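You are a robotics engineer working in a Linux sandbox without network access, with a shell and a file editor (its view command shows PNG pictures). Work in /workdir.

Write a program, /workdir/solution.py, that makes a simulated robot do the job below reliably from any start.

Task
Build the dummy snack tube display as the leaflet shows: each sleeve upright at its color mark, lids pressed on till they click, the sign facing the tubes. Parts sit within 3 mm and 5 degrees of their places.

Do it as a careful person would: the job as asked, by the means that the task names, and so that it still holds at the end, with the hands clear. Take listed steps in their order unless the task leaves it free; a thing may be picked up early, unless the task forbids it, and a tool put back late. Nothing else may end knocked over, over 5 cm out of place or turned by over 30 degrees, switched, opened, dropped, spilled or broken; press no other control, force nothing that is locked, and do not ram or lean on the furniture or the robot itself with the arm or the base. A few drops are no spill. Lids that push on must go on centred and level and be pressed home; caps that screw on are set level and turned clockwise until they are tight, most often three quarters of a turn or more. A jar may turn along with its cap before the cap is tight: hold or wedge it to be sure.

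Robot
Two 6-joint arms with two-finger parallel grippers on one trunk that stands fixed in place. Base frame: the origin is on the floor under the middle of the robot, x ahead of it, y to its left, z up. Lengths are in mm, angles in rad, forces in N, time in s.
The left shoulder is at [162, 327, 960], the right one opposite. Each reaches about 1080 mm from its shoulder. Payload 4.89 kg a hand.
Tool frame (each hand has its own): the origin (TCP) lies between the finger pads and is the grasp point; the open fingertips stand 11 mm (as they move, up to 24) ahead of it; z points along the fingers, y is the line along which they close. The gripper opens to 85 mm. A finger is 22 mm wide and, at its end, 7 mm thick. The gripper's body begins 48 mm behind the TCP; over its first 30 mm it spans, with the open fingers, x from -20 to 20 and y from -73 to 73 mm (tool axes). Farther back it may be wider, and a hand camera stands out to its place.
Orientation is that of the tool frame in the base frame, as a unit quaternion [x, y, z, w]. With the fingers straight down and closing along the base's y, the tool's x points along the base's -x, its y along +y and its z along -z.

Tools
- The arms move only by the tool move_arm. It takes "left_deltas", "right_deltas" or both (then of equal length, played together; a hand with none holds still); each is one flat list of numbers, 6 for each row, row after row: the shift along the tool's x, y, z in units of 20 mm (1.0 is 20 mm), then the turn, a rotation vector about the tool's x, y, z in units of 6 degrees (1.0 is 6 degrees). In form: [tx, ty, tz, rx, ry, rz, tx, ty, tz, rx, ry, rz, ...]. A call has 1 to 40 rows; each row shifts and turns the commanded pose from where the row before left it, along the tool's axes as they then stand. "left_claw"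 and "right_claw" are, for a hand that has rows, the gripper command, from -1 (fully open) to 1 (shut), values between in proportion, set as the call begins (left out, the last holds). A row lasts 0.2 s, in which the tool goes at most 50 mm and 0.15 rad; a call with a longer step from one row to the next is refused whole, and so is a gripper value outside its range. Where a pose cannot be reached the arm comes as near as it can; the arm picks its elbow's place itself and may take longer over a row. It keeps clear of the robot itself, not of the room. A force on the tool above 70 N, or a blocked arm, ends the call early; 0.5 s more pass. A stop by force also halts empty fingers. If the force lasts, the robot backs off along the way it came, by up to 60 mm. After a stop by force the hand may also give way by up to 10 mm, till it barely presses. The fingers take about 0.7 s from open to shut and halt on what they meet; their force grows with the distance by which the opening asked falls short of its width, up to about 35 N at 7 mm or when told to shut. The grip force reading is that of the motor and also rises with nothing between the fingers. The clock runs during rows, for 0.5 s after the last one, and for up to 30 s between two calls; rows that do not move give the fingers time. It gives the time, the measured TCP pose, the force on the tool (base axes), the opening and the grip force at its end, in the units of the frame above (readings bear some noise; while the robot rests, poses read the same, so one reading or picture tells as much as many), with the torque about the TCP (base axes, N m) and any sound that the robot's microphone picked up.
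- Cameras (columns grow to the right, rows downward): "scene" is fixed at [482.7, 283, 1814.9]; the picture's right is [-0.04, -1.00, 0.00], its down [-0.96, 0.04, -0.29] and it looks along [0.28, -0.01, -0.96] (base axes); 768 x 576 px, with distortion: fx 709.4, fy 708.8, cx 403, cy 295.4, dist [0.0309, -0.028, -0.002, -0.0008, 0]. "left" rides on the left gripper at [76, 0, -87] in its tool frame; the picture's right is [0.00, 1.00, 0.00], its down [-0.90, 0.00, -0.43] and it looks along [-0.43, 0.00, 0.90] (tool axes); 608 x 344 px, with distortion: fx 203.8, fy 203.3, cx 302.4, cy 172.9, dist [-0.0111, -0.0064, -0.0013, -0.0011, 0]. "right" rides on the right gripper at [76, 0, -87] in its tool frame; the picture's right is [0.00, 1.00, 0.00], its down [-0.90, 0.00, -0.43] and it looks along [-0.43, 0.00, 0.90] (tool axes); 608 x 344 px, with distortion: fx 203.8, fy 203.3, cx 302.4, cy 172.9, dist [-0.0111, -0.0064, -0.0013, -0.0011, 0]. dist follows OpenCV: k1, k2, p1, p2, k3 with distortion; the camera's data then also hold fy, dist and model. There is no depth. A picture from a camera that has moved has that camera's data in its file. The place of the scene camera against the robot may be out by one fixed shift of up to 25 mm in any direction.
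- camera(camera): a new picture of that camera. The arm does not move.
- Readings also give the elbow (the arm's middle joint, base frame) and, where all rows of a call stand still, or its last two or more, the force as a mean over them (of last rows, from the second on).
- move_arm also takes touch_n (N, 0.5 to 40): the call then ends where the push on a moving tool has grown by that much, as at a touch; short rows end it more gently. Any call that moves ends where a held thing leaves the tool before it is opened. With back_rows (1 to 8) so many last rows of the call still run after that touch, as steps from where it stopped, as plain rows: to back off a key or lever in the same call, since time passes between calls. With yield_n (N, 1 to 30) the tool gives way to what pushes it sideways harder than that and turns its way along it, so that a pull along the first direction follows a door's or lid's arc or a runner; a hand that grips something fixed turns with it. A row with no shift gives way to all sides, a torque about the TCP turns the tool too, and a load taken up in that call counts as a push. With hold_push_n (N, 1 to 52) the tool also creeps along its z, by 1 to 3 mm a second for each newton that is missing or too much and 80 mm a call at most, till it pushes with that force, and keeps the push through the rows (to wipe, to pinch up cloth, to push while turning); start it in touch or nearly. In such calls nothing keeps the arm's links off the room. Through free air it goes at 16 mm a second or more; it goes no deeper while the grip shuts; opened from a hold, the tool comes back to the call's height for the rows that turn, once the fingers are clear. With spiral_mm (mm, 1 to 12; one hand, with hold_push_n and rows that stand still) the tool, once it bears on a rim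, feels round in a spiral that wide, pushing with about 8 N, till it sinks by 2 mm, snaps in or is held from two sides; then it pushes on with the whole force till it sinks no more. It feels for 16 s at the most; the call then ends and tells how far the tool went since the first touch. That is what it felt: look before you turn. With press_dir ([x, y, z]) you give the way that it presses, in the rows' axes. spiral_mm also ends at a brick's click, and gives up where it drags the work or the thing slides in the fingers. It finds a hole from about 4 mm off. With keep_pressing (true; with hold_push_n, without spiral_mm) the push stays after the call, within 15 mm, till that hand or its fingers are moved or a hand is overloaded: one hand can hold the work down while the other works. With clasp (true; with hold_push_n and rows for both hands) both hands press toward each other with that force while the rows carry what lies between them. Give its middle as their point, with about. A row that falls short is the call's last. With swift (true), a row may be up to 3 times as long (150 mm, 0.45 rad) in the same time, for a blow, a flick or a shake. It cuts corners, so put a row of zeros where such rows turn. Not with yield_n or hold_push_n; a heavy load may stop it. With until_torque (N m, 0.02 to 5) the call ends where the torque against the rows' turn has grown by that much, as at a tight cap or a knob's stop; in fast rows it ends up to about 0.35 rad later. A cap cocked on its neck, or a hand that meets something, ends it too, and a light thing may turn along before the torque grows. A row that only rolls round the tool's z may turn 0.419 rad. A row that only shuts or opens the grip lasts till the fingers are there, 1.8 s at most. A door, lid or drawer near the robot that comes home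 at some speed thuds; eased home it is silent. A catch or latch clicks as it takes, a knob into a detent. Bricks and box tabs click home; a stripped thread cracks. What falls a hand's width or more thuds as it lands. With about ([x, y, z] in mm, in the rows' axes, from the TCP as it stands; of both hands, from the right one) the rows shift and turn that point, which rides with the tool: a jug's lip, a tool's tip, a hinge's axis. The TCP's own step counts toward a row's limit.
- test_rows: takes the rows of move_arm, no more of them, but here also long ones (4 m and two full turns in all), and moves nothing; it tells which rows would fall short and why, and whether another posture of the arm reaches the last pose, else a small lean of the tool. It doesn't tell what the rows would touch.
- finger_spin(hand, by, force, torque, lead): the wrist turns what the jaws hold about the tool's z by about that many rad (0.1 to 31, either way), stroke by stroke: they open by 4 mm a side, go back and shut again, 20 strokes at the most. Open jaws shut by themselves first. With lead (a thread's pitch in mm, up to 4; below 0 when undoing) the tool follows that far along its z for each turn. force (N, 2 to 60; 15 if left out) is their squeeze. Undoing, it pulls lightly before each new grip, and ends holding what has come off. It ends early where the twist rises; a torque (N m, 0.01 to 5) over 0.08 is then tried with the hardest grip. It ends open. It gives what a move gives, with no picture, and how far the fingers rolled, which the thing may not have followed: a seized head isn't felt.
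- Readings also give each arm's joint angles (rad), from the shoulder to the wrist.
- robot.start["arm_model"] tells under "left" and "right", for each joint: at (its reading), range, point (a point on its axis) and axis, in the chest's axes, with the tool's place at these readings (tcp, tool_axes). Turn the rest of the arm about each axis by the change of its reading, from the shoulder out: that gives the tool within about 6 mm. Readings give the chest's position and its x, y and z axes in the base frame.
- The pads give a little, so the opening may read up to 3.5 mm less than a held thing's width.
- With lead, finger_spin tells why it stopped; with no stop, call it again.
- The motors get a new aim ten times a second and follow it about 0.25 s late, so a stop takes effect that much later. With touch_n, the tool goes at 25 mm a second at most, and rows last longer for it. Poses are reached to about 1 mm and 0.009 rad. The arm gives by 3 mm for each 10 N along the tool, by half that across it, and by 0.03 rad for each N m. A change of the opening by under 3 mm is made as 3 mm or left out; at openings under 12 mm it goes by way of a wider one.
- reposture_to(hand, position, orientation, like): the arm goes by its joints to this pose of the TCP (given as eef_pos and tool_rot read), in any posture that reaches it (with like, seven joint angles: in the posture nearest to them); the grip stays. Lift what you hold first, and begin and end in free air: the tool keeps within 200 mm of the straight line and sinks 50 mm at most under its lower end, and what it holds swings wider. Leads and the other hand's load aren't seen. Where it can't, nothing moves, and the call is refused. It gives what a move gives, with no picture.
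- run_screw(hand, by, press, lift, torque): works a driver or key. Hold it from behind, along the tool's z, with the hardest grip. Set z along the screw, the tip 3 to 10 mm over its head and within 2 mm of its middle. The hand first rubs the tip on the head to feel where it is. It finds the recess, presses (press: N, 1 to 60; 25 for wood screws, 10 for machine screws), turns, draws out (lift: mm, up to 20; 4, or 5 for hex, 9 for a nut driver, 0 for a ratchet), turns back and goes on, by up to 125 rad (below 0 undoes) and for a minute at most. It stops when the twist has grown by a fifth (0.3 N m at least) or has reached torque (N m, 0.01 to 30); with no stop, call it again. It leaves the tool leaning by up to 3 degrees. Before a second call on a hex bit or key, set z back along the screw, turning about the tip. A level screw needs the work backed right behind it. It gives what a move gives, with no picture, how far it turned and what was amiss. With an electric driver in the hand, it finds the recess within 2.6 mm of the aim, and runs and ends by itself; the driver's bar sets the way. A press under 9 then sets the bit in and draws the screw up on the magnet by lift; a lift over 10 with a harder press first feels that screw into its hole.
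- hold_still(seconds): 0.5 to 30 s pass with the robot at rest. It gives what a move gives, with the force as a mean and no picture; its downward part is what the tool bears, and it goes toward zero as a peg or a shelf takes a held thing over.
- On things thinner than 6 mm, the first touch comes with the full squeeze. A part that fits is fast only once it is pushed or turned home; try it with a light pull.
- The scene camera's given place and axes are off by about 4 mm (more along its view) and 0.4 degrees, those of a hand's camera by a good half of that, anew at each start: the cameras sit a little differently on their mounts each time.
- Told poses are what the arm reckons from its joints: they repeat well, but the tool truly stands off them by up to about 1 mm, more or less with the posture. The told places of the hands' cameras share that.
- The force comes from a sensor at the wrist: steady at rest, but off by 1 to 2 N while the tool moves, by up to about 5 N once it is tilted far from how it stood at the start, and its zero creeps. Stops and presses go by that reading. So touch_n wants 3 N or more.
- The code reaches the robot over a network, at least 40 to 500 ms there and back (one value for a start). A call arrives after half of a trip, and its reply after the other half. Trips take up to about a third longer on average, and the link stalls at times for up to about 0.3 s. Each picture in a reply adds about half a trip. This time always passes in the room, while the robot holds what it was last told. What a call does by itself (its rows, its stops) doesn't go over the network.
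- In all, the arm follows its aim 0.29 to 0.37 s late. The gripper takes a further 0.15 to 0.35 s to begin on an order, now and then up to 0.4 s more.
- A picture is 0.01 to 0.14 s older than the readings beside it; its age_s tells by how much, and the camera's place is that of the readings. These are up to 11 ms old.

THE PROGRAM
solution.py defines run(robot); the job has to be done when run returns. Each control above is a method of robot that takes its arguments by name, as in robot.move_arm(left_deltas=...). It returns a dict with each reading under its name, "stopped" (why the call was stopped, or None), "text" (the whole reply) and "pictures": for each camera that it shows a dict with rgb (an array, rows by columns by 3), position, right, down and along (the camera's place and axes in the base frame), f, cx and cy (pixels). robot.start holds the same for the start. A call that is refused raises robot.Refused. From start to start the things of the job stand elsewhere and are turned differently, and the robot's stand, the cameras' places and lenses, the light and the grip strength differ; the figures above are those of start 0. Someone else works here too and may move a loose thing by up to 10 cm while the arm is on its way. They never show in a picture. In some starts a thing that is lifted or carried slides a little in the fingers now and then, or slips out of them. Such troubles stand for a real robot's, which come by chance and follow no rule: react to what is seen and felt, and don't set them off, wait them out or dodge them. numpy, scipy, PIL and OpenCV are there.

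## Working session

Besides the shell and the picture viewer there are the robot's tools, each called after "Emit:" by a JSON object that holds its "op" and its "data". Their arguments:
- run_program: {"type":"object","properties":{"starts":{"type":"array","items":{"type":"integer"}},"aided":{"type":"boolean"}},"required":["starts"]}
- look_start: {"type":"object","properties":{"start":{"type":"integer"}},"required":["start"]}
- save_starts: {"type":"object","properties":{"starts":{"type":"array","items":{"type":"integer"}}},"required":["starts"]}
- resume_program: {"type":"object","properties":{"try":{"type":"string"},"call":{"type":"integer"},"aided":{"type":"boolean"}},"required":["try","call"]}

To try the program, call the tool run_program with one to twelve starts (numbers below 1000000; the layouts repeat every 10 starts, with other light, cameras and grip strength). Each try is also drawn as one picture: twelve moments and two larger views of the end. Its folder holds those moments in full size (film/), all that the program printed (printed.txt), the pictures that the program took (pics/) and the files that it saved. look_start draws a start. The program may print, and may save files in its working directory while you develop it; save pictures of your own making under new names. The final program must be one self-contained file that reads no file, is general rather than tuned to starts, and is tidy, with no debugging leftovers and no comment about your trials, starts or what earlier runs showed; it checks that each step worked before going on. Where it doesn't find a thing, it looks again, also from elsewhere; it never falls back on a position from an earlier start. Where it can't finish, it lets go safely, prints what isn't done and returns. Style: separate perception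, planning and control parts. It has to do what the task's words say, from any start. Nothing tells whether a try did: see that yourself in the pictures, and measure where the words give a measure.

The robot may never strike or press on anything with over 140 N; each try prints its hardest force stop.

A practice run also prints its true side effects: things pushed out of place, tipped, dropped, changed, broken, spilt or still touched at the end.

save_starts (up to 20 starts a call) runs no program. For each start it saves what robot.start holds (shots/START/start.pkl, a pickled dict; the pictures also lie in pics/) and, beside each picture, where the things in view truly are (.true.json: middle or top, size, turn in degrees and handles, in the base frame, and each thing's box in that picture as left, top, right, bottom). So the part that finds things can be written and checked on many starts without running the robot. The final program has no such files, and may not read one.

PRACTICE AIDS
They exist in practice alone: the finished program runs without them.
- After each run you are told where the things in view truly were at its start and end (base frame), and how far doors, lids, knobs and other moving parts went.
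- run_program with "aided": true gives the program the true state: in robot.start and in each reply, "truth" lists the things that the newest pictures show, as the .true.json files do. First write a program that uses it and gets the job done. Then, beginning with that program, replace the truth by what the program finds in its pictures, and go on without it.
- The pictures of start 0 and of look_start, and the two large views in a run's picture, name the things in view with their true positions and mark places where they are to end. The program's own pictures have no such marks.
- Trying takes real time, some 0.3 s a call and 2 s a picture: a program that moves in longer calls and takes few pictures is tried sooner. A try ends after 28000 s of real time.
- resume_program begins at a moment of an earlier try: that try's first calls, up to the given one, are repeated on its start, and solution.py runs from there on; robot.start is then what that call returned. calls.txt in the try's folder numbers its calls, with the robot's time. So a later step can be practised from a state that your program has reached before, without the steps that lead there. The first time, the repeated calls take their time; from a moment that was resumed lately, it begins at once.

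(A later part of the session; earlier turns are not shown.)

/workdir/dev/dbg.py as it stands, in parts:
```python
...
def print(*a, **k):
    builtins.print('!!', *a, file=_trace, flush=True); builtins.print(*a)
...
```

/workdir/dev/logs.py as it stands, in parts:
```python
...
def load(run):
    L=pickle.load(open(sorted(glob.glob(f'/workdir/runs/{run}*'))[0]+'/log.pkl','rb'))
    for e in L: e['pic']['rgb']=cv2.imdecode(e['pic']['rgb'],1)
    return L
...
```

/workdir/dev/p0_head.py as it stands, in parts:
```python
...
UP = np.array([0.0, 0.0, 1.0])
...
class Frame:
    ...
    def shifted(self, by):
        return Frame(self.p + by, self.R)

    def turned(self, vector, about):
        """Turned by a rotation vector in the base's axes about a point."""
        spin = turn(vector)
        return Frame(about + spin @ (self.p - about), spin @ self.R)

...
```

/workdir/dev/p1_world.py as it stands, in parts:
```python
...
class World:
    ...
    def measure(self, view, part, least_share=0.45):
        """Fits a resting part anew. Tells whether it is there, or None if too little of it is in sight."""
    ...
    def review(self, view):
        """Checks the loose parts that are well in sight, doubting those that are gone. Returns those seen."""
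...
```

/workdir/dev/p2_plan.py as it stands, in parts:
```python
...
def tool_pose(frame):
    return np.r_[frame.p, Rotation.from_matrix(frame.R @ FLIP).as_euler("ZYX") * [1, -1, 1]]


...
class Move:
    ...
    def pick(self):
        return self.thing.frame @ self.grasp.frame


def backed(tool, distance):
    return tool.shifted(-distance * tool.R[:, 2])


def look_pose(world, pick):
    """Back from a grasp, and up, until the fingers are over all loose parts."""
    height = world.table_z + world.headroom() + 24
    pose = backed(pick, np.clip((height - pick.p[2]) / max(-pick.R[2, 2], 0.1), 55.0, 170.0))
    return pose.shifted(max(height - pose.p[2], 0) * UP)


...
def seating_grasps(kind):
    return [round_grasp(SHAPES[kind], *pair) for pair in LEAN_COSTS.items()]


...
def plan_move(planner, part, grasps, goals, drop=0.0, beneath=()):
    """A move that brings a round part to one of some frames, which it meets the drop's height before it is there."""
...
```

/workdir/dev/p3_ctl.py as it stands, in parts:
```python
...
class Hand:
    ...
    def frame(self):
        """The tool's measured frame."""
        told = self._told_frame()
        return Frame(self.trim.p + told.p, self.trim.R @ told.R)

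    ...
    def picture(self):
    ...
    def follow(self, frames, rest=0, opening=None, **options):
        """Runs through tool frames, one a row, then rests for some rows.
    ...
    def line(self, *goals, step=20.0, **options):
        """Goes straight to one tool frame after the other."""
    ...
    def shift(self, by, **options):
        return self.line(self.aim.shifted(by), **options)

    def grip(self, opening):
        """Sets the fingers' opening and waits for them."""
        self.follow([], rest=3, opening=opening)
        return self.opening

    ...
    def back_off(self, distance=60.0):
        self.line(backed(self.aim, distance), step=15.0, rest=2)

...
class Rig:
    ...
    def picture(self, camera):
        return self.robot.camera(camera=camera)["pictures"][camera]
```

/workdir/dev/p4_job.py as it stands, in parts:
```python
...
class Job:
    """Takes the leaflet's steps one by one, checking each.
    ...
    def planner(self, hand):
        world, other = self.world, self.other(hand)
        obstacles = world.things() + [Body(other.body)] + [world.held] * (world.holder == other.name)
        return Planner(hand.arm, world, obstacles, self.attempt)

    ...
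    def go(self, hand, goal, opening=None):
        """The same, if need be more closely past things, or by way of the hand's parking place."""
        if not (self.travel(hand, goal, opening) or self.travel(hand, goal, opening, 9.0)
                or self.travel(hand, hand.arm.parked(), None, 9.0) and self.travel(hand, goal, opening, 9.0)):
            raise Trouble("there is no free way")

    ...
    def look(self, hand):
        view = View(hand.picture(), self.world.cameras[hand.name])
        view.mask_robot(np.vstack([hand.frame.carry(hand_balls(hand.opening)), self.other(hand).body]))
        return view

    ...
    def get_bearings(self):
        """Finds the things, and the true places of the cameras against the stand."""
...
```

View /workdir/runs/032_start46/film.png

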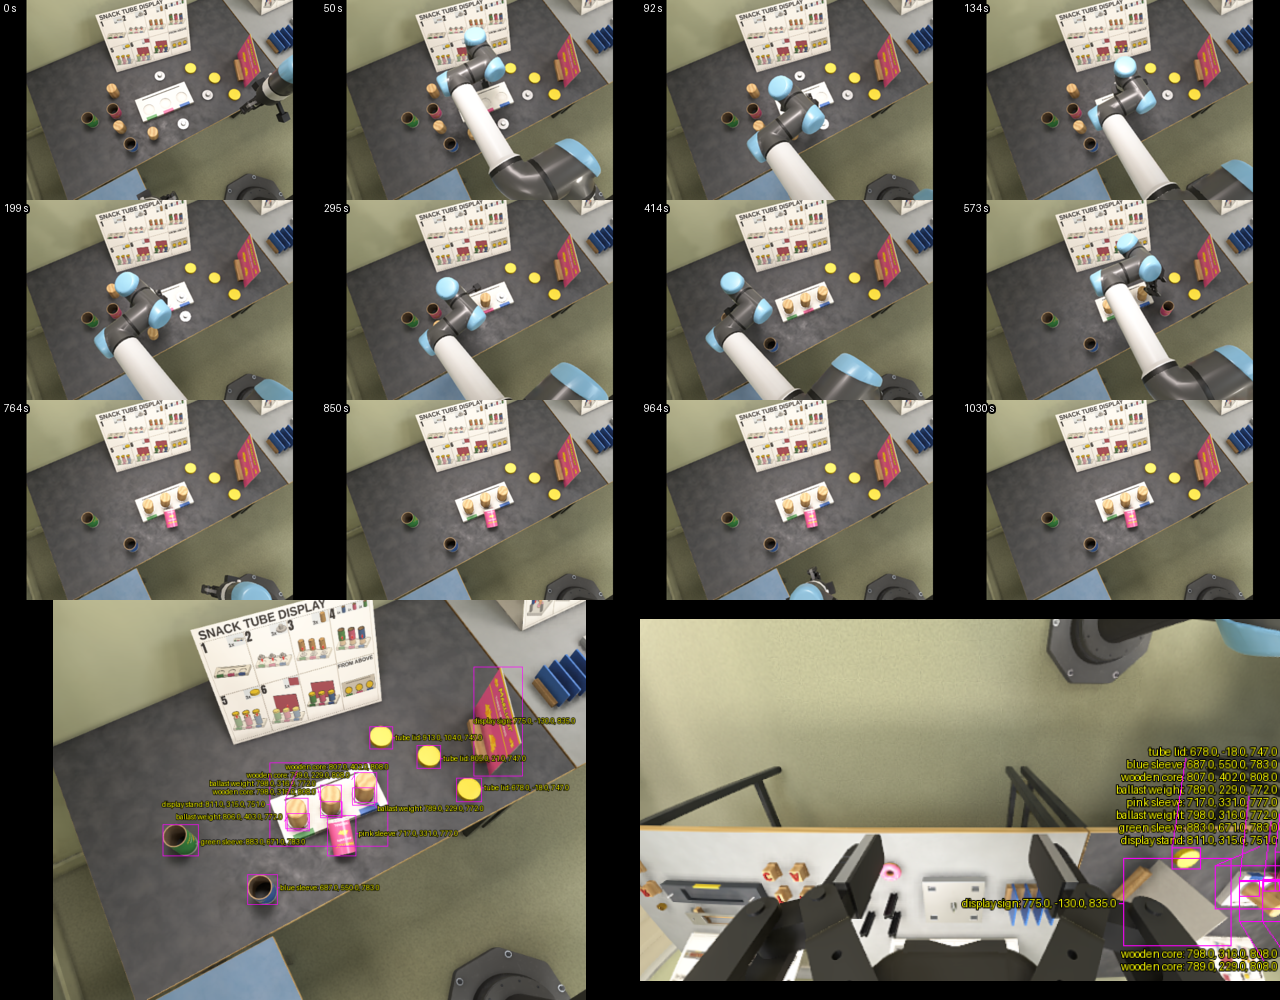

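```bash
cd /workdir; cat dev/build.sh; cat > dev/x_dent.py <<'E'

def run(robot):
    job = Job(robot); job.get_bearings(); hand, world = job.hand, job.world
    for n, part in enumerate([p for p in world.loose if p.kind == 'sleeve']):
        move = plan_move(job.planner(hand), part, seating_grasps('sleeve'), [part.frame])
        if move is None: print('no move'); continue
        job.go(hand, look_pose(world, move.pick), move.opening)
        world.review(job.look(hand))
        hand.line(backed(move.pick, 50), move.pick, rest=1)
        world.measure(job.look(hand), part)
        hand.shift(move.pick.p - hand.frame.p)
        if n == 2: hand.back_off(-22.0)
        out = []
        try:
            for o in np.arange(52.75, 43, -0.25):
                hand.grip(o + (4, 12, 4)[n]); hand.grip(o)
                out.append(f"{o}:{hand.opening}/{hand.grip_force}")
                if 'heard' in job.rig.readings['text']: out.append('HEARD'); break
        except Trouble as t:
            out.append(f"{o}:LOST {hand.opening} {'heard' in job.rig.readings['text']}")
        print(n, f"lean {np.degrees(tool_pose(move.pick)[4]):.0f} n{len(out)}", ' '.join(out[-5:]))
        hand.grip(move.opening); hand.back_off(100.0)
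E
sh dev/build.sh x_dent.py
```

```text
cd /workdir/dev
cat p0_head.py p1_see.py p1_world.py p2_plan.py p3_ctl.py p4_job.py > ../solution.py
for f in "$@"; do cat $f >> ../solution.py; done
python3 -c "import ast;ast.parse(open('/workdir/solution.py').read())" && (python3 -m pyflakes ../solution.py 2>/dev/null | head)
```

Emit:
{"op": "run_program", "data": {"starts": [46,48,40,43], "aided": true}}

```text
start 46: the program ran to its end; ended at 143 s after 69 calls; force stops 0; side effects: tubes green broken; picture: runs/033_start46/film.png
truly, at the start (base frame, mm): display stand middle [811.0, 315.0, 751.0], turned -96.0 degrees; ballast weight middle [741.0, 103.0, 754.0], turned 85.0 degrees; wooden core middle [688.0, 439.0, 781.0], turned 8.0 degrees; green sleeve middle [883.0, 671.0, 783.0], turned 86.0 degrees; ballast weight middle [668.0, 287.0, 754.0], turned -87.0 degrees; wooden core middle [787.0, 562.0, 781.0], turned -103.0 degrees; pink sleeve middle [869.0, 553.0, 783.0], turned 1.0 degrees; ballast weight middle [951.0, 268.0, 754.0], turned -89.0 degrees; wooden core middle [970.0, 517.0, 781.0], turned -147.0 degrees; blue sleeve middle [687.0, 550.0, 783.0], turned -56.0 degrees; display sign middle [775.0, -130.0, 835.0], turned 157.0 degrees; tube lid middle [678.0, -18.0, 747.0], turned 162.0 degrees; tube lid middle [805.0, 21.0, 747.0], turned -95.0 degrees; tube lid middle [913.0, 104.0, 747.0], turned -164.0 degrees; sign rest middle [776.0, -128.0, 750.0], turned -113.0 degrees
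truly, at the end (base frame, mm): display stand middle [811.0, 315.0, 751.0], turned -96.0 degrees; ballast weight middle [741.0, 103.0, 754.0], turned 85.0 degrees; wooden core middle [688.0, 439.0, 781.0], turned 8.0 degrees; green sleeve middle [883.0, 671.0, 783.0], turned 86.0 degrees; ballast weight middle [668.0, 287.0, 754.0], turned -87.0 degrees; wooden core middle [787.0, 562.0, 781.0], turned -103.0 degrees; pink sleeve middle [869.0, 553.0, 783.0], turned 1.0 degrees; ballast weight middle [951.0, 268.0, 754.0], turned -89.0 degrees; wooden core middle [970.0, 517.0, 781.0], turned -147.0 degrees; blue sleeve middle [687.0, 550.0, 783.0], turned -56.0 degrees; display sign middle [775.0, -130.0, 835.0], turned 157.0 degrees; tube lid middle [678.0, -18.0, 747.0], turned 162.0 degrees; tube lid middle [805.0, 21.0, 747.0], turned -95.0 degrees; tube lid middle [913.0, 104.0, 747.0], turned -164.0 degrees
0 lean -0 n7 52.25:52.9/1.1 52.0:52.9/2.3 51.75:52.4/3.6 51.5:52.4/3.6 51.25:LOST 51.6 True
1 lean -0 n4 52.75:53.7/3.1 52.5:53.7/3.3 52.25:53.7/4.1 52.0:LOST 61.6 False
2 lean -0 n2 52.75:54.0/7.5 52.5:LOST 54.3 False

start 48: the program ran to its end; ended at 128 s after 61 calls; force stops 0; side effects: none; picture: runs/033_start48/film.png
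truly, at the start (base frame, mm): display stand middle [752.0, -418.0, 751.0], turned -133.0 degrees; ballast weight middle [657.0, -275.0, 754.0], turned -65.0 degrees; wooden core middle [823.0, -139.0, 781.0], turned 82.0 degrees; green sleeve middle [900.0, -195.0, 783.0], turned -89.0 degrees; ballast weight middle [617.0, -358.0, 754.0], turned -62.0 degrees; wooden core middle [867.0, -456.0, 781.0], turned 143.0 degrees; pink sleeve middle [926.0, -300.0, 783.0], turned 150.0 degrees; ballast weight middle [684.0, -633.0, 754.0], turned -21.0 degrees; wooden core middle [995.0, -360.0, 781.0], turned -9.0 degrees; blue sleeve middle [1014.0, -103.0, 783.0], turned -94.0 degrees; display sign middle [447.0, -695.0, 835.0], turned 126.0 degrees; tube lid middle [468.0, -528.0, 747.0], turned 131.0 degrees; tube lid middle [530.0, -457.0, 747.0], turned 41.0 degrees; tube lid middle [592.0, -703.0, 747.0], turned -92.0 degrees; sign rest middle [449.0, -693.0, 750.0], turned -144.0 degrees
truly, at the end (base frame, mm): display stand middle [752.0, -418.0, 751.0], turned -133.0 degrees; ballast weight middle [657.0, -275.0, 754.0], turned -65.0 degrees; wooden core middle [823.0, -139.0, 781.0], turned 82.0 degrees; green sleeve middle [900.0, -194.0, 783.0], turned -89.0 degrees; ballast weight middle [617.0, -358.0, 754.0], turned -62.0 degrees; wooden core middle [867.0, -456.0, 781.0], turned 143.0 degrees; pink sleeve middle [926.0, -299.0, 783.0], turned 150.0 degrees; ballast weight middle [684.0, -633.0, 754.0], turned -21.0 degrees; wooden core middle [995.0, -360.0, 781.0], turned -9.0 degrees; blue sleeve middle [1015.0, -103.0, 783.0], turned -94.0 degrees; display sign middle [447.0, -695.0, 835.0], turned 126.0 degrees; tube lid middle [468.0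, -528.0, 747.0], turned 131.0 degrees; tube lid middle [530.0, -457.0, 747.0], turned 41.0 degrees; tube lid middle [592.0, -703.0, 747.0], turned -92.0 degrees; leaflet middle [1062.0, -534.0, 873.0], turned -139.0 degrees
0 lean 28 n4 52.75:53.6/1.3 52.5:53.6/2.9 52.25:53.6/4.1 52.0:LOST 56.4 False
1 lean -0 n4 52.75:53.6/3.1 52.5:53.6/3.8 52.25:53.6/4.0 52.0:LOST 61.2 False
2 lean -0 n1 52.75:LOST 55.9 False

start 40: the program ran to its end; ended at 487 s after 277 calls; force stops 0; side effects: none; picture: runs/033_start40/film.png
truly, at the start (base frame, mm): display stand middle [809.0, 293.0, 751.0], turned -88.0 degrees; ballast weight middle [704.0, 99.0, 754.0], turned -179.0 degrees; wooden core middle [752.0, 489.0, 781.0], turned -59.0 degrees; green sleeve middle [754.0, 579.0, 783.0], turned 65.0 degrees; ballast weight middle [944.0, 350.0, 754.0], turned -56.0 degrees; wooden core middle [664.0, 391.0, 781.0], turned 46.0 degrees; pink sleeve middle [843.0, 582.0, 783.0], turned 11.0 degrees; ballast weight middle [680.0, 253.0, 754.0], turned 141.0 degrees; wooden core middle [870.0, 480.0, 781.0], turned 95.0 degrees; blue sleeve middle [668.0, 620.0, 783.0], turned -111.0 degrees; display sign middle [830.0, -108.0, 835.0], turned -162.0 degrees; tube lid middle [673.0, -7.0, 747.0], turned 149.0 degrees; tube lid middle [857.0, 92.0, 747.0], turned 74.0 degrees; tube lid middle [975.0, 64.0, 747.0], turned 166.0 degrees; mold panel middle [818.0, -443.0, 773.0], turned 0.0 degrees; mold panel middle [818.0, -407.0, 773.0], turned 0.0 degrees
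truly, at the end (base frame, mm): display stand middle [809.0, 293.0, 751.0], turned -88.0 degrees; ballast weight middle [704.0, 99.0, 754.0], turned -179.0 degrees; wooden core middle [752.0, 489.0, 781.0], turned -59.0 degrees; green sleeve middle [754.0, 579.0, 783.0], turned 67.0 degrees; ballast weight middle [944.0, 350.0, 754.0], turned -56.0 degrees; wooden core middle [664.0, 391.0, 781.0], turned 46.0 degrees; pink sleeve middle [843.0, 582.0, 783.0], turned 13.0 degrees; ballast weight middle [680.0, 253.0, 754.0], turned 141.0 degrees; wooden core middle [870.0, 480.0, 781.0], turned 95.0 degrees; blue sleeve middle [667.0, 620.0, 783.0], turned -110.0 degrees; display sign middle [830.0, -108.0, 835.0], turned -162.0 degrees; tube lid middle [673.0, -7.0, 747.0], turned 149.0 degrees; tube lid middle [857.0, 92.0, 747.0], turned 74.0 degrees; tube lid middle [975.0, 64.0, 747.0], turned 166.0 degrees; leaflet middle [1111.0, 369.0, 873.0], turned -87.0 degrees
0 lean -0 n39 44.25:51.2/22.7 44.0:50.7/20.6 43.75:50.7/20.5 43.5:50.7/21.0 43.25:50.4/21.2
1 lean -0 n39 44.25:52.0/22.2 44.0:51.5/24.6 43.75:51.5/22.4 43.5:51.5/25.2 43.25:51.2/22.1
2 lean -0 n39 44.25:51.2/20.6 44.0:51.2/20.0 43.75:50.7/21.4 43.5:50.7/21.4 43.25:50.7/21.4

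start 43: the program ran to its end; ended at 300 s after 167 calls; force stops 0; side effects: tubes green broken; tubes pink broken; picture: runs/033_start43/film.png
truly, at the start (base frame, mm): display stand middle [851.0, 446.0, 751.0], turned -91.0 degrees; ballast weight middle [656.0, 307.0, 754.0], turned 160.0 degrees; wooden core middle [972.0, 466.0, 781.0], turned 116.0 degrees; green sleeve middle [710.0, 441.0, 783.0], turned 141.0 degrees; ballast weight middle [756.0, 173.0, 754.0], turned -173.0 degrees; wooden core middle [973.0, 265.0, 781.0], turned -42.0 degrees; pink sleeve middle [856.0, 688.0, 783.0], turned -175.0 degrees; ballast weight middle [909.0, 168.0, 754.0], turned 94.0 degrees; wooden core middle [986.0, 665.0, 781.0], turned -162.0 degrees; blue sleeve middle [690.0, 585.0, 783.0], turned -99.0 degrees; display sign middle [796.0, -123.0, 835.0], turned -146.0 degrees; tube lid middle [700.0, 14.0, 747.0], turned -34.0 degrees; tube lid middle [823.0, 87.0, 747.0], turned -166.0 degrees; tube lid middle [998.0, 71.0, 747.0], turned 53.0 degrees; sign rest middle [795.0, -120.0, 750.0], turned -56.0 degrees
truly, at the end (base frame, mm): display stand middle [851.0, 446.0, 751.0], turned -91.0 degrees; ballast weight middle [656.0, 307.0, 754.0], turned 160.0 degrees; wooden core middle [972.0, 466.0, 781.0], turned 116.0 degrees; green sleeve middle [710.0, 442.0, 783.0], turned 138.0 degrees; ballast weight middle [756.0, 173.0, 754.0], turned -173.0 degrees; wooden core middle [973.0, 265.0, 781.0], turned -42.0 degrees; pink sleeve middle [855.0, 689.0, 783.0], turned -174.0 degrees; ballast weight middle [909.0, 168.0, 754.0], turned 94.0 degrees; wooden core middle [986.0, 665.0, 781.0], turned -162.0 degrees; blue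 sleeve middle [755.0, 642.0, 783.0], turned -102.0 degrees; display sign middle [796.0, -123.0, 835.0], turned -146.0 degrees; tube lid middle [700.0, 14.0, 747.0], turned -34.0 degrees; tube lid middle [823.0, 87.0, 747.0], turned -166.0 degrees; tube lid middle [998.0, 71.0, 747.0], turned 53.0 degrees; leaflet middle [1151.0, 348.0, 873.0], turned -87.0 degrees
0 lean -0 n5 52.75:53.6/0.6 52.5:53.6/2.4 52.25:53.2/3.5 52.0:53.2/4.1 51.75:LOST 51.7 True
1 lean -0 n39 44.25:44.4/0.0 44.0:44.4/0.1 43.75:43.5/0.1 43.5:43.5/0.0 43.25:43.5/0.1
2 lean -0 n19 49.25:52.0/16.9 49.0:52.0/18.3 48.75:52.0/19.1 48.5:50.0/5.3 HEARD
```

```bash
cd /workdir; cat > dev/x_dent.py <<'E'

def run(robot):
    job = Job(robot); job.get_bearings(); hand, world = job.hand, job.world
    def g(o, rows=3):
        t = job.rig.readings['time_s']; s = ''
        try: hand.follow([], rest=rows, opening=o)
        except Trouble as e: s = '!LOST' + str(e)[14:17]
        return f"{hand.opening}/{hand.grip_force}" + s + '!HEARD' * ('heard' in job.rig.readings['text'])
    parts = [p for p in world.loose if p.kind == 'core'][:1] + [p for p in world.loose if p.kind == 'sleeve']
    for n, part in enumerate(parts):
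        move = plan_move(job.planner(hand), part, seating_grasps(part.kind), [part.frame])
        if move is None: print('no move'); continue
        job.go(hand, look_pose(world, move.pick), move.opening)
        if part not in world.review(job.look(hand)): print('moved'); continue
        if n == 1:
            g(20); hand.line(backed(move.pick, 60).shifted(24.3 * move.pick.R[:, 1]), rest=2); hand.picture()
            hand.line(backed(move.pick, 13).shifted(24.3 * move.pick.R[:, 1]), rest=2, touch_n=5)
            print('wall', [(g(o + 14), g(o))[1] for o in (5, 4, 3, 2, 0, 0, 0)])
            hand.shift(30 * UP, rest=2); hand.picture(); print(g(0)); hand.shift(-30 * UP, step=3, touch_n=4); g(20); hand.back_off(80.0)
            continue
        hand.line(backed(move.pick, 50), move.pick, rest=1)
        world.measure(job.look(hand), part)
        hand.shift(move.pick.p - hand.frame.p)
        out = []
        for o in [np.arange(48, 43, -0.33), 0, [49.5] * 8 + [50.5] * 5, [52.5, 52.25, 52, 51.75, 51.5, 51.25, 51, 51, 51]][n]:
            a = g(o + 8); b = g(o); c = g(None) if '!' in b else ''
            out.append(f"{o:.1f}:{'(' + a + ')' if '!' in a else ''}{b}{'>' + c if c else ''}")
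        print(part.kind, ' '.join(out))
        hand.grip(move.opening); hand.back_off(100.0)
E
sh dev/build.sh x_dent.py
```

```text
(no output)
```

Emit:
{"op": "run_program", "data": {"starts": [46,48], "aided": true}}

```text
start 46: the program ran to its end; ended at 290 s after 146 calls; force stops 0; side effects: none; picture: runs/034_start46/film.png
truly, at the start (base frame, mm): display stand middle [811.0, 315.0, 751.0], turned -96.0 degrees; ballast weight middle [741.0, 103.0, 754.0], turned 85.0 degrees; wooden core middle [688.0, 439.0, 781.0], turned 8.0 degrees; green sleeve middle [883.0, 671.0, 783.0], turned 86.0 degrees; ballast weight middle [668.0, 287.0, 754.0], turned -87.0 degrees; wooden core middle [787.0, 562.0, 781.0], turned -103.0 degrees; pink sleeve middle [869.0, 553.0, 783.0], turned 1.0 degrees; ballast weight middle [951.0, 268.0, 754.0], turned -89.0 degrees; wooden core middle [970.0, 517.0, 781.0], turned -147.0 degrees; blue sleeve middle [687.0, 550.0, 783.0], turned -56.0 degrees; display sign middle [775.0, -130.0, 835.0], turned 157.0 degrees; tube lid middle [678.0, -18.0, 747.0], turned 162.0 degrees; tube lid middle [805.0, 21.0, 747.0], turned -95.0 degrees; tube lid middle [913.0, 104.0, 747.0], turned -164.0 degrees; sign rest middle [776.0, -128.0, 750.0], turned -113.0 degrees
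truly, at the end (base frame, mm): display stand middle [811.0, 315.0, 751.0], turned -96.0 degrees; ballast weight middle [741.0, 103.0, 754.0], turned 85.0 degrees; wooden core middle [688.0, 439.0, 781.0], turned 8.0 degrees; green sleeve middle [884.0, 671.0, 783.0], turned 87.0 degrees; ballast weight middle [668.0, 287.0, 754.0], turned -87.0 degrees; wooden core middle [787.0, 562.0, 781.0], turned -103.0 degrees; pink sleeve middle [869.0, 553.0, 783.0], turned 1.0 degrees; ballast weight middle [951.0, 268.0, 754.0], turned -89.0 degrees; wooden core middle [970.0, 517.0, 781.0], turned -147.0 degrees; blue sleeve middle [687.0, 550.0, 783.0], turned -57.0 degrees; display sign middle [775.0, -130.0, 835.0], turned 157.0 degrees; tube lid middle [678.0, -18.0, 747.0], turned 162.0 degrees; tube lid middle [805.0, 21.0, 747.0], turned -95.0 degrees; tube lid middle [913.0, 104.0, 747.0], turned -164.0 degrees
core 48.0:48.3/0.1 47.7:48.3/0.0 47.3:47.2/0.6 47.0:47.2/0.1 46.7:47.2/3.3 46.4:47.2/3.6 46.0:47.2/18.3 45.7:47.2/18.2 45.4:47.2/18.7 45.0:47.2/18.4 44.7:47.2/18.2 44.4:47.2/19.1 44.0:47.2/18.7 43.7:47.2/18.9 43.4:47.2/22.1 43.1:47.2/21.7
wall ['5.9/0.0', '4.3/36.6', '4.3/37.0', '4.3/37.2', '4.3/36.7', '4.3/36.9', '4.3/37.0']
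4.3/37.3
sleeve 49.5:52.9/17.5 49.5:52.9/17.9 49.5:52.9/16.2 49.5:52.9/16.0 49.5:52.9/16.2 49.5:52.9/17.0 49.5:52.9/16.0 49.5:52.9/16.1 50.5:52.9/12.0 50.5:52.9/10.6 50.5:52.9/10.4 50.5:52.9/10.5 50.5:52.9/10.6
sleeve 52.5:53.2/2.9 52.2:53.2/3.4 52.0:53.2/3.8 51.8:57.5/1.8!LOST 3 >52.9/4.5 51.5:51.3/5.4!LOST 3 >50.8/5.7 51.2:51.6/0.1 51.0:51.3/1.4 51.0:51.6/0.7 51.0:51.6/0.4

start 48: the program ran to its end; ended at 276 s after 145 calls; force stops 0; side effects: tubes pink broken; picture: runs/034_start48/film.png
truly, at the start (base frame, mm): display stand middle [752.0, -418.0, 751.0], turned -133.0 degrees; ballast weight middle [657.0, -275.0, 754.0], turned -65.0 degrees; wooden core middle [823.0, -139.0, 781.0], turned 82.0 degrees; green sleeve middle [900.0, -195.0, 783.0], turned -89.0 degrees; ballast weight middle [617.0, -358.0, 754.0], turned -62.0 degrees; wooden core middle [867.0, -456.0, 781.0], turned 143.0 degrees; pink sleeve middle [926.0, -300.0, 783.0], turned 150.0 degrees; ballast weight middle [684.0, -633.0, 754.0], turned -21.0 degrees; wooden core middle [995.0, -360.0, 781.0], turned -9.0 degrees; blue sleeve middle [1014.0, -103.0, 783.0], turned -94.0 degrees; display sign middle [447.0, -695.0, 835.0], turned 126.0 degrees; tube lid middle [468.0, -528.0, 747.0], turned 131.0 degrees; tube lid middle [530.0, -457.0, 747.0], turned 41.0 degrees; tube lid middle [592.0, -703.0, 747.0], turned -92.0 degrees; sign rest middle [449.0, -693.0, 750.0], turned -144.0 degrees
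truly, at the end (base frame, mm): display stand middle [752.0, -418.0, 751.0], turned -133.0 degrees; ballast weight middle [657.0, -275.0, 754.0], turned -65.0 degrees; wooden core middle [823.0, -139.0, 781.0], turned 82.0 degrees; green sleeve middle [900.0, -194.0, 783.0], turned -89.0 degrees; ballast weight middle [617.0, -358.0, 754.0], turned -62.0 degrees; wooden core middle [867.0, -456.0, 781.0], turned 143.0 degrees; pink sleeve middle [926.0, -299.0, 783.0], turned 151.0 degrees; ballast weight middle [684.0, -633.0, 754.0], turned -21.0 degrees; wooden core middle [995.0, -360.0, 781.0], turned -9.0 degrees; blue sleeve middle [1011.0, -103.0, 783.0], turned -101.0 degrees; display sign middle [447.0, -695.0, 835.0], turned 126.0 degrees; tube lid middle [468.0, -528.0, 747.0], turned 131.0 degrees; tube lid middle [530.0, -457.0, 747.0], turned 41.0 degrees; tube lid middle [592.0, -703.0, 747.0], turned -92.0 degrees; leaflet middle [1062.0, -534.0, 873.0], turned -139.0 degrees
core 48.0:48.5/0.1 47.7:48.5/0.1 47.3:47.3/0.5 47.0:47.3/0.0 46.7:47.3/3.5 46.4:47.3/4.3 46.0:47.3/4.4 45.7:47.3/20.6 45.4:47.3/20.5 45.0:47.3/20.7 44.7:47.3/16.8 44.4:47.3/21.0 44.0:47.3/19.4 43.7:47.3/21.1 43.4:47.3/24.4 43.1:47.3/27.0
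wall ['7.1/37.3', '7.1/35.0', '7.1/38.4', '7.1/37.8', '7.1/44.0', '7.1/43.6', '7.1/43.7']
6.8/43.5
sleeve 49.5:52.9/15.8 49.5:52.4/19.5 49.5:52.4/19.4 49.5:52.9/17.1 49.5:52.9/17.5 49.5:52.4/19.1 49.5:52.9/17.9 49.5:52.4/17.3 50.5:52.9/13.5 50.5:52.9/12.6 50.5:52.9/12.2 50.5:52.9/11.8 50.5:52.9/11.8
sleeve 52.5:52.9/2.0 52.2:53.2/1.0 52.0:52.9/2.6 51.8:52.9/3.5 51.5:52.9/4.1 51.2:51.2/0.0!LOST 3 !HEARD>51.2/0.1 51.0:51.2/0.2 51.0:51.2/0.0 51.0:51.2/0.1
```

```bash
cd /workdir; cat > dev/t_grip.py <<'E'
import pickle, glob, sys, numpy as np
seen = {}
for d in sorted(glob.glob('runs/*')):
    if not any(d.split('/')[1].startswith(a) for a in sys.argv[1:]): continue
    try: log = pickle.load(open(d + '/log.pkl', 'rb'))
    except Exception as e: continue
    R = [(e['readings'][e['cam'] + '_width'], e['readings'][e['cam'] + '_gripper_force'], e['tag']) for e in log if e['cam'] != 'scene' and 'readings' in e]
    f = lambda a, b: [(w, g) for w, g, t in R if a < w < b and g > 1 and t.endswith('take')]
    m = lambda x: '%.1f/%.1f' % tuple(np.median(x, 0)) if x else '-'
    print(d[5:], 'wt', m(f(18, 24)), 'core', m(f(44, 49)), 'lid', m(f(54.6, 62)), 'sl', ' '.join('%.1f/%.1f' % x for x in f(49.5, 54.5)[:3]))
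E
python3 dev/t_grip.py 017 018 021 026 032
```

```text
017_start22 wt 21.6/42.9 core 47.5/42.8 lid 58.1/22.1 sl 52.9/4.8 53.2/5.5 53.2/7.8
017_start23 wt 22.1/31.9 core 47.2/31.9 lid 58.3/24.9 sl 52.8/4.3 53.2/7.4 53.2/7.6
017_start25 wt 21.8/29.9 core 47.4/29.6 lid 58.8/18.0 sl 53.6/4.8 53.3/5.7 53.3/5.2
017_start26 wt 22.0/31.8 core 47.4/31.6 lid 58.1/30.7 sl 53.2/7.7 53.2/8.2 53.2/8.8
017_start27 wt 21.4/33.1 core 47.6/32.7 lid 58.9/19.3 sl 53.4/5.5 53.0/5.3 53.0/7.0
017_start28 wt 21.9/44.7 core 47.3/44.8 lid 58.8/35.4 sl 52.9/5.6 53.2/6.7 53.2/8.0
017_start29 wt 21.8/32.7 core 47.4/32.9 lid 58.8/25.5 sl 52.9/4.9 53.3/7.2 53.3/7.0
018_start24 wt 22.1/26.7 core 47.2/26.4 lid 58.4/20.9 sl 53.6/5.0 52.8/4.5 52.5/5.1
018_start25 wt 21.6/30.0 core 47.4/29.9 lid 58.8/18.1 sl 53.6/4.6 53.3/5.6 53.3/5.4
021_start30 wt 22.0/33.8 core 47.4/34.0 lid 58.8/20.1 sl 52.8/4.4 53.2/5.5 52.8/4.8
021_start31 wt 21.6/34.5 core - lid - sl 
021_start32 wt 22.1/28.2 core 47.5/27.6 lid 58.8/27.2 sl 52.3/6.4 52.8/7.4 52.8/7.0
021_start33 wt 21.9/33.8 core - lid - sl 
021_start34 wt 22.0/29.8 core 47.2/29.7 lid 58.8/17.3 sl 53.2/5.5 52.8/5.0 52.8/2.2
021_start35 wt 22.0/42.8 core 47.2/42.6 lid 58.8/25.3 sl 53.2/6.3 53.2/7.5 52.8/6.4
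021_start36 wt 22.0/32.8 core 47.3/32.8 lid 58.3/31.8 sl 53.2/10.3 53.2/10.7 52.8/8.9
021_start37 wt 21.6/30.6 core 47.2/30.6 lid 58.8/30.0 sl 52.8/7.4 52.8/8.0 52.8/7.5
021_start38 wt 22.0/34.9 core 47.2/34.8 lid 58.8/27.1 sl 52.8/4.3 52.8/8.7 53.2/8.9
021_start39 wt 22.0/32.8 core 47.7/32.9 lid 58.7/25.3 sl 53.2/5.6 52.4/4.7 53.6/5.7
026_start40 wt 22.1/37.0 core 47.3/36.8 lid 58.8/22.0 sl 53.3/6.5 53.3/6.6 52.8/6.3
026_start41 wt 21.6/25.7 core 47.1/25.6 lid 58.5/17.8 sl 53.7/4.6 53.1/4.5 53.1/4.3
026_start42 wt 21.6/35.1 core 47.7/35.1 lid 58.0/20.8 sl 52.7/4.1 52.7/8.6 52.5/5.8
026_start43 wt 21.9/43.8 core 47.6/44.0 lid 58.5/34.6 sl 52.9/6.0 52.9/9.7 53.2/8.8
026_start44 wt 21.9/33.7 core 47.3/33.8 lid 58.8/20.2 sl 53.2/6.5 52.9/5.1 52.9/4.3
026_start45 wt 22.0/39.6 core 47.2/39.6 lid 58.7/22.9 sl 53.3/6.5 53.3/7.3 52.9/6.5
026_start46 wt 21.9/39.7 core 47.5/40.1 lid 58.3/38.3 sl 52.9/6.2 52.4/5.1 53.2/6.5
026_start47 wt - core - lid - sl 
026_start48 wt 21.9/43.9 core 47.3/43.8 lid - sl 51.2/1.2 52.0/1.8
026_start49 wt 21.8/36.8 core - lid - sl 
032_start44 wt 21.9/34.1 core 47.3/33.5 lid 58.5/19.7 sl 53.6/2.4 53.6/3.1 53.6/2.7
032_start46 wt 21.9/39.7 core 47.2/40.1 lid - sl 50.5/2.9
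032_start47 wt 21.7/32.6 core 47.2/32.6 lid 58.8/32.0 sl 53.5/2.9 53.2/2.4 52.8/2.5
032_start49 wt 22.1/36.8 core 47.5/36.4 lid 58.1/21.8 sl 53.5/3.2 52.8/3.2 53.5/2.9
```

```bash
cd /workdir
cat > dev/x_dent.py <<'E'

def run(robot):
    job = Job(robot); job.get_bearings(); hand, world = job.hand, job.world
    def g(o, rows=3):
        s = ''
        try: hand.follow([], rest=rows, opening=o)
        except Trouble as e: s = '!LOST'
        return f"{hand.grip_force:.0f}" + s + '!HEARD' * ('heard' in job.rig.readings['text'])
    for n, part in enumerate([p for p in world.loose if p.kind == 'sleeve']):
        move = plan_move(job.planner(hand), part, seating_grasps(part.kind)[n % 2 * 3:], [part.frame])
        if move is None: print('no move'); continue
        job.go(hand, look_pose(world, move.pick), move.opening)
        if part not in world.review(job.look(hand)): print('moved'); continue
        hand.line(backed(move.pick, 50), move.pick, rest=1)
        world.measure(job.look(hand), part)
        hand.shift(move.pick.p - hand.frame.p)
        out = []
        for o in [49.9, 50.3, 50.7]:
            out.append(f'| {o}:')
            for a in np.radians([-10, -6, -2, 2, 6, 10]):
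                hand.line(move.pick.turned(a * UP, part.centre), rest=1); out.append(g(o)); g(66)
                if 'HEARD' in out[-1]: break
            if 'HEARD' in out[-1]: break
        else:
            for o in np.arange(49.5, 45, -0.5):
                out.append(f'{o}:' + g(o)); g(66)
                if 'HEARD' in out[-1]: break
        print(f"lean {np.degrees(tool_pose(move.pick)[4]):.0f}", ' '.join(out))
        hand.grip(move.opening); hand.back_off(100.0)
E
sh dev/build.sh x_dent.py
```

```text
(no output)
```

Emit:
{"op": "run_program", "data": {"starts": [46,48,43,28,36], "aided": true}}

```text
start 46: the program ran to its end; ended at 493 s after 258 calls; force stops 0; side effects: none; picture: runs/035_start46/film.png
truly, at the start (base frame, mm): display stand middle [811.0, 315.0, 751.0], turned -96.0 degrees; ballast weight middle [741.0, 103.0, 754.0], turned 85.0 degrees; wooden core middle [688.0, 439.0, 781.0], turned 8.0 degrees; green sleeve middle [883.0, 671.0, 783.0], turned 86.0 degrees; ballast weight middle [668.0, 287.0, 754.0], turned -87.0 degrees; wooden core middle [787.0, 562.0, 781.0], turned -103.0 degrees; pink sleeve middle [869.0, 553.0, 783.0], turned 1.0 degrees; ballast weight middle [951.0, 268.0, 754.0], turned -89.0 degrees; wooden core middle [970.0, 517.0, 781.0], turned -147.0 degrees; blue sleeve middle [687.0, 550.0, 783.0], turned -56.0 degrees; display sign middle [775.0, -130.0, 835.0], turned 157.0 degrees; tube lid middle [678.0, -18.0, 747.0], turned 162.0 degrees; tube lid middle [805.0, 21.0, 747.0], turned -95.0 degrees; tube lid middle [913.0, 104.0, 747.0], turned -164.0 degrees; sign rest middle [776.0, -128.0, 750.0], turned -113.0 degrees
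truly, at the end (base frame, mm): display stand middle [811.0, 315.0, 751.0], turned -96.0 degrees; ballast weight middle [741.0, 103.0, 754.0], turned 85.0 degrees; wooden core middle [688.0, 439.0, 781.0], turned 8.0 degrees; green sleeve middle [883.0, 671.0, 783.0], turned 86.0 degrees; ballast weight middle [668.0, 287.0, 754.0], turned -87.0 degrees; wooden core middle [787.0, 562.0, 781.0], turned -103.0 degrees; pink sleeve middle [871.0, 554.0, 783.0], turned 0.0 degrees; ballast weight middle [951.0, 268.0, 754.0], turned -89.0 degrees; wooden core middle [970.0, 517.0, 781.0], turned -147.0 degrees; blue sleeve middle [687.0, 550.0, 783.0], turned -55.0 degrees; display sign middle [775.0, -130.0, 835.0], turned 157.0 degrees; tube lid middle [678.0, -18.0, 747.0], turned 162.0 degrees; tube lid middle [805.0, 21.0, 747.0], turned -95.0 degrees; tube lid middle [913.0, 104.0, 747.0], turned -164.0 degrees
lean -0 | 49.9: 16 15 11 10 14 16 | 50.3: 11 13 8 8 11 14 | 50.7: 11 10 9 9 9 11 49.5:17 49.0:17 48.5:16 48.0:18 47.5:18 47.0:14 46.5:16 46.0:20 45.5:24
lean 20 | 49.9: 11 14 14 16 15 12 | 50.3: 9 12 11 13 11 11 | 50.7: 9 9 11 11 10 8 49.5:15 49.0:16 48.5:18 48.0:14 47.5:18 47.0:20 46.5:22 46.0:20 45.5:18
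lean -0 | 49.9: 16 17 16 12 11 14 | 50.3: 11 12 11 10 8 11 | 50.7: 11 10 10 8 7 9 49.5:14 49.0:18 48.5:21 48.0:24 47.5:22 47.0:21 46.5:22 46.0:24 45.5:24

start 48: the program ran to its end; ended at 472 s after 256 calls; force stops 0; side effects: tubes pink broken; picture: runs/035_start48/film.png
truly, at the start (base frame, mm): display stand middle [752.0, -418.0, 751.0], turned -133.0 degrees; ballast weight middle [657.0, -275.0, 754.0], turned -65.0 degrees; wooden core middle [823.0, -139.0, 781.0], turned 82.0 degrees; green sleeve middle [900.0, -195.0, 783.0], turned -89.0 degrees; ballast weight middle [617.0, -358.0, 754.0], turned -62.0 degrees; wooden core middle [867.0, -456.0, 781.0], turned 143.0 degrees; pink sleeve middle [926.0, -300.0, 783.0], turned 150.0 degrees; ballast weight middle [684.0, -633.0, 754.0], turned -21.0 degrees; wooden core middle [995.0, -360.0, 781.0], turned -9.0 degrees; blue sleeve middle [1014.0, -103.0, 783.0], turned -94.0 degrees; display sign middle [447.0, -695.0, 835.0], turned 126.0 degrees; tube lid middle [468.0, -528.0, 747.0], turned 131.0 degrees; tube lid middle [530.0, -457.0, 747.0], turned 41.0 degrees; tube lid middle [592.0, -703.0, 747.0], turned -92.0 degrees; sign rest middle [449.0, -693.0, 750.0], turned -144.0 degrees
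truly, at the end (base frame, mm): display stand middle [752.0, -418.0, 751.0], turned -133.0 degrees; ballast weight middle [657.0, -275.0, 754.0], turned -65.0 degrees; wooden core middle [823.0, -139.0, 781.0], turned 82.0 degrees; green sleeve middle [902.0, -193.0, 783.0], turned -89.0 degrees; ballast weight middle [617.0, -358.0, 754.0], turned -62.0 degrees; wooden core middle [867.0, -456.0, 781.0], turned 143.0 degrees; pink sleeve middle [925.0, -300.0, 783.0], turned 150.0 degrees; ballast weight middle [684.0, -633.0, 754.0], turned -21.0 degrees; wooden core middle [995.0, -360.0, 781.0], turned -9.0 degrees; blue sleeve middle [1017.0, -102.0, 783.0], turned -92.0 degrees; display sign middle [447.0, -695.0, 835.0], turned 126.0 degrees; tube lid middle [468.0, -528.0, 747.0], turned 131.0 degrees; tube lid middle [530.0, -457.0, 747.0], turned 41.0 degrees; tube lid middle [592.0, -703.0, 747.0], turned -92.0 degrees; leaflet middle [1062.0, -534.0, 873.0], turned -139.0 degrees
lean 28 | 49.9: 14 18 17 17 12 12 | 50.3: 14 14 12 13 8 12 | 50.7: 10 13 13 12 10 11 49.5:16 49.0:17 48.5:19 48.0:22 47.5:26 47.0:25 46.5:24 46.0:26 45.5:25
lean 20 | 49.9: 14 16 17 15 14 12 | 50.3: 11 14 14 14 11 8 | 50.7: 10 10 12 12 9 8 49.5:16 49.0:18 48.5:21 48.0:22 47.5:23 47.0:21 46.5:23 46.0:22 45.5:26
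lean -0 | 49.9: 16 14 10 12 15 18 | 50.3: 14 12 8 14 13 12 | 50.7: 12 9 7 11 10 12 49.5:18 49.0:16 48.5:18 48.0:20 47.5:21 47.0:18 46.5:22 46.0:20!HEARD

start 43: the program ran to its end; ended at 455 s after 258 calls; force stops 0; side effects: tubes green broken; picture: runs/035_start43/film.png
truly, at the start (base frame, mm): display stand middle [851.0, 446.0, 751.0], turned -91.0 degrees; ballast weight middle [656.0, 307.0, 754.0], turned 160.0 degrees; wooden core middle [972.0, 466.0, 781.0], turned 116.0 degrees; green sleeve middle [710.0, 441.0, 783.0], turned 141.0 degrees; ballast weight middle [756.0, 173.0, 754.0], turned -173.0 degrees; wooden core middle [973.0, 265.0, 781.0], turned -42.0 degrees; pink sleeve middle [856.0, 688.0, 783.0], turned -175.0 degrees; ballast weight middle [909.0, 168.0, 754.0], turned 94.0 degrees; wooden core middle [986.0, 665.0, 781.0], turned -162.0 degrees; blue sleeve middle [690.0, 585.0, 783.0], turned -99.0 degrees; display sign middle [796.0, -123.0, 835.0], turned -146.0 degrees; tube lid middle [700.0, 14.0, 747.0], turned -34.0 degrees; tube lid middle [823.0, 87.0, 747.0], turned -166.0 degrees; tube lid middle [998.0, 71.0, 747.0], turned 53.0 degrees; sign rest middle [795.0, -120.0, 750.0], turned -56.0 degrees
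truly, at the end (base frame, mm): display stand middle [851.0, 446.0, 751.0], turned -91.0 degrees; ballast weight middle [656.0, 307.0, 754.0], turned 160.0 degrees; wooden core middle [972.0, 466.0, 781.0], turned 116.0 degrees; green sleeve middle [709.0, 441.0, 783.0], turned 140.0 degrees; ballast weight middle [756.0, 173.0, 754.0], turned -173.0 degrees; wooden core middle [973.0, 265.0, 781.0], turned -42.0 degrees; pink sleeve middle [856.0, 688.0, 783.0], turned -176.0 degrees; ballast weight middle [909.0, 168.0, 754.0], turned 94.0 degrees; wooden core middle [986.0, 665.0, 781.0], turned -162.0 degrees; blue sleeve middle [687.0, 584.0, 783.0], turned -98.0 degrees; display sign middle [796.0, -123.0, 835.0], turned -146.0 degrees; tube lid middle [700.0, 14.0, 747.0], turned -34.0 degrees; tube lid middle [823.0, 87.0, 747.0], turned -166.0 degrees; tube lid middle [998.0, 71.0, 747.0], turned 53.0 degrees
lean -0 | 49.9: 13 9 12 15 16 12 | 50.3: 9 7 10 12 12 12 | 50.7: 9 6 10 10 9 8 49.5:15 49.0:16 48.5:19 48.0:18 47.5:20 47.0:22 46.5:23 46.0:20 45.5:20
lean -20 | 49.9: 13 13 12 11 12 12 | 50.3: 12 12 11 8 10 12 | 50.7: 13 10 8 7 10 10 49.5:16 49.0:19 48.5:20 48.0:22 47.5:23 47.0:24 46.5:24 46.0:24 45.5:24
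lean -0 | 49.9: 13 11 12 15 15 15 | 50.3: 10 7 10 12 12 12 | 50.7: 9 8 11 10 9 9 49.5:16 49.0:16 48.5:19 48.0:19 47.5:20 47.0:21 46.5:20 46.0:21 45.5:20!HEARD

start 28: the program ran to its end; ended at 445 s after 258 calls; force stops 0; side effects: none; picture: runs/035_start28/film.png
truly, at the start (base frame, mm): display stand middle [752.0, -418.0, 751.0], turned -133.0 degrees; ballast weight middle [657.0, -275.0, 754.0], turned -65.0 degrees; wooden core middle [823.0, -139.0, 781.0], turned 82.0 degrees; green sleeve middle [900.0, -195.0, 783.0], turned -89.0 degrees; ballast weight middle [617.0, -358.0, 754.0], turned -62.0 degrees; wooden core middle [867.0, -456.0, 781.0], turned 143.0 degrees; pink sleeve middle [926.0, -300.0, 783.0], turned 150.0 degrees; ballast weight middle [684.0, -633.0, 754.0], turned -21.0 degrees; wooden core middle [995.0, -360.0, 781.0], turned -9.0 degrees; blue sleeve middle [1014.0, -103.0, 783.0], turned -94.0 degrees; display sign middle [447.0, -695.0, 835.0], turned 126.0 degrees; tube lid middle [468.0, -528.0, 747.0], turned 131.0 degrees; tube lid middle [530.0, -457.0, 747.0], turned 41.0 degrees; tube lid middle [592.0, -703.0, 747.0], turned -92.0 degrees; sign rest middle [449.0, -693.0, 750.0], turned -144.0 degrees
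truly, at the end (base frame, mm): display stand middle [752.0, -418.0, 751.0], turned -133.0 degrees; ballast weight middle [657.0, -275.0, 754.0], turned -65.0 degrees; wooden core middle [823.0, -139.0, 781.0], turned 82.0 degrees; green sleeve middle [902.0, -194.0, 783.0], turned -89.0 degrees; ballast weight middle [617.0, -358.0, 754.0], turned -62.0 degrees; wooden core middle [867.0, -456.0, 781.0], turned 143.0 degrees; pink sleeve middle [926.0, -300.0, 783.0], turned 150.0 degrees; ballast weight middle [684.0, -633.0, 754.0], turned -21.0 degrees; wooden core middle [995.0, -360.0, 781.0], turned -9.0 degrees; blue sleeve middle [1017.0, -103.0, 783.0], turned -92.0 degrees; display sign middle [447.0, -695.0, 835.0], turned 126.0 degrees; tube lid middle [468.0, -528.0, 747.0], turned 131.0 degrees; tube lid middle [530.0, -457.0, 747.0], turned 41.0 degrees; tube lid middle [592.0, -703.0, 747.0], turned -92.0 degrees; leaflet middle [1062.0, -534.0, 873.0], turned -139.0 degrees
lean 28 | 49.9: 12 12 12 12 8 8 | 50.3: 9 10 12 9 8 8 | 50.7: 7 9 9 8 8 10 49.5:11 49.0:13 48.5:16 48.0:16 47.5:21 47.0:21 46.5:24 46.0:25 45.5:23
lean 20 | 49.9: 12 13 7 9 12 12 | 50.3: 12 10 8 9 10 9 | 50.7: 9 8 8 10 8 9 49.5:16 49.0:17 48.5:20 48.0:21 47.5:23 47.0:24 46.5:24 46.0:24 45.5:25
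lean -0 | 49.9: 12 12 8 10 12 12 | 50.3: 12 9 7 9 10 12 | 50.7: 10 9 7 6 9 9 49.5:17 49.0:17 48.5:19 48.0:20 47.5:19 47.0:21 46.5:21 46.0:21 45.5:23

start 36: the program ran to its end; ended at 473 s after 258 calls; force stops 0; side effects: none; picture: runs/035_start36/film.png
truly, at the start (base frame, mm): display stand middle [811.0, 315.0, 751.0], turned -96.0 degrees; ballast weight middle [741.0, 103.0, 754.0], turned 85.0 degrees; wooden core middle [688.0, 439.0, 781.0], turned 8.0 degrees; green sleeve middle [883.0, 671.0, 783.0], turned 86.0 degrees; ballast weight middle [668.0, 287.0, 754.0], turned -87.0 degrees; wooden core middle [787.0, 562.0, 781.0], turned -103.0 degrees; pink sleeve middle [869.0, 553.0, 783.0], turned 1.0 degrees; ballast weight middle [951.0, 268.0, 754.0], turned -89.0 degrees; wooden core middle [970.0, 517.0, 781.0], turned -147.0 degrees; blue sleeve middle [687.0, 550.0, 783.0], turned -56.0 degrees; display sign middle [775.0, -130.0, 835.0], turned 157.0 degrees; tube lid middle [678.0, -18.0, 747.0], turned 162.0 degrees; tube lid middle [805.0, 21.0, 747.0], turned -95.0 degrees; tube lid middle [913.0, 104.0, 747.0], turned -164.0 degrees
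truly, at the end (base frame, mm): display stand middle [811.0, 315.0, 751.0], turned -96.0 degrees; ballast weight middle [741.0, 103.0, 754.0], turned 85.0 degrees; wooden core middle [688.0, 439.0, 781.0], turned 8.0 degrees; green sleeve middle [883.0, 671.0, 783.0], turned 85.0 degrees; ballast weight middle [668.0, 287.0, 754.0], turned -87.0 degrees; wooden core middle [787.0, 562.0, 781.0], turned -103.0 degrees; pink sleeve middle [872.0, 555.0, 783.0], turned 0.0 degrees; ballast weight middle [951.0, 268.0, 754.0], turned -89.0 degrees; wooden core middle [970.0, 517.0, 781.0], turned -147.0 degrees; blue sleeve middle [687.0, 551.0, 783.0], turned -56.0 degrees; display sign middle [775.0, -130.0, 835.0], turned 157.0 degrees; tube lid middle [678.0, -18.0, 747.0], turned 162.0 degrees; tube lid middle [805.0, 21.0, 747.0], turned -95.0 degrees; tube lid middle [913.0, 104.0, 747.0], turned -164.0 degrees
lean -0 | 49.9: 10 12 12 13 13 11 | 50.3: 9 11 13 13 11 11 | 50.7: 8 10 11 11 9 6 49.5:13 49.0:15 48.5:16 48.0:16 47.5:19 47.0:20 46.5:18 46.0:18 45.5:21
lean 20 | 49.9: 11 12 13 14 14 10 | 50.3: 8 10 13 13 10 11 | 50.7: 8 11 10 9 11 9 49.5:12 49.0:13 48.5:17 48.0:18 47.5:18 47.0:18 46.5:19 46.0:19 45.5:19
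lean -0 | 49.9: 14 14 14 11 11 12 | 50.3: 11 12 10 10 9 11 | 50.7: 10 12 9 8 8 10 49.5:14 49.0:17 48.5:20 48.0:20 47.5:19 47.0:24 46.5:19 46.0:20 45.5:20
```

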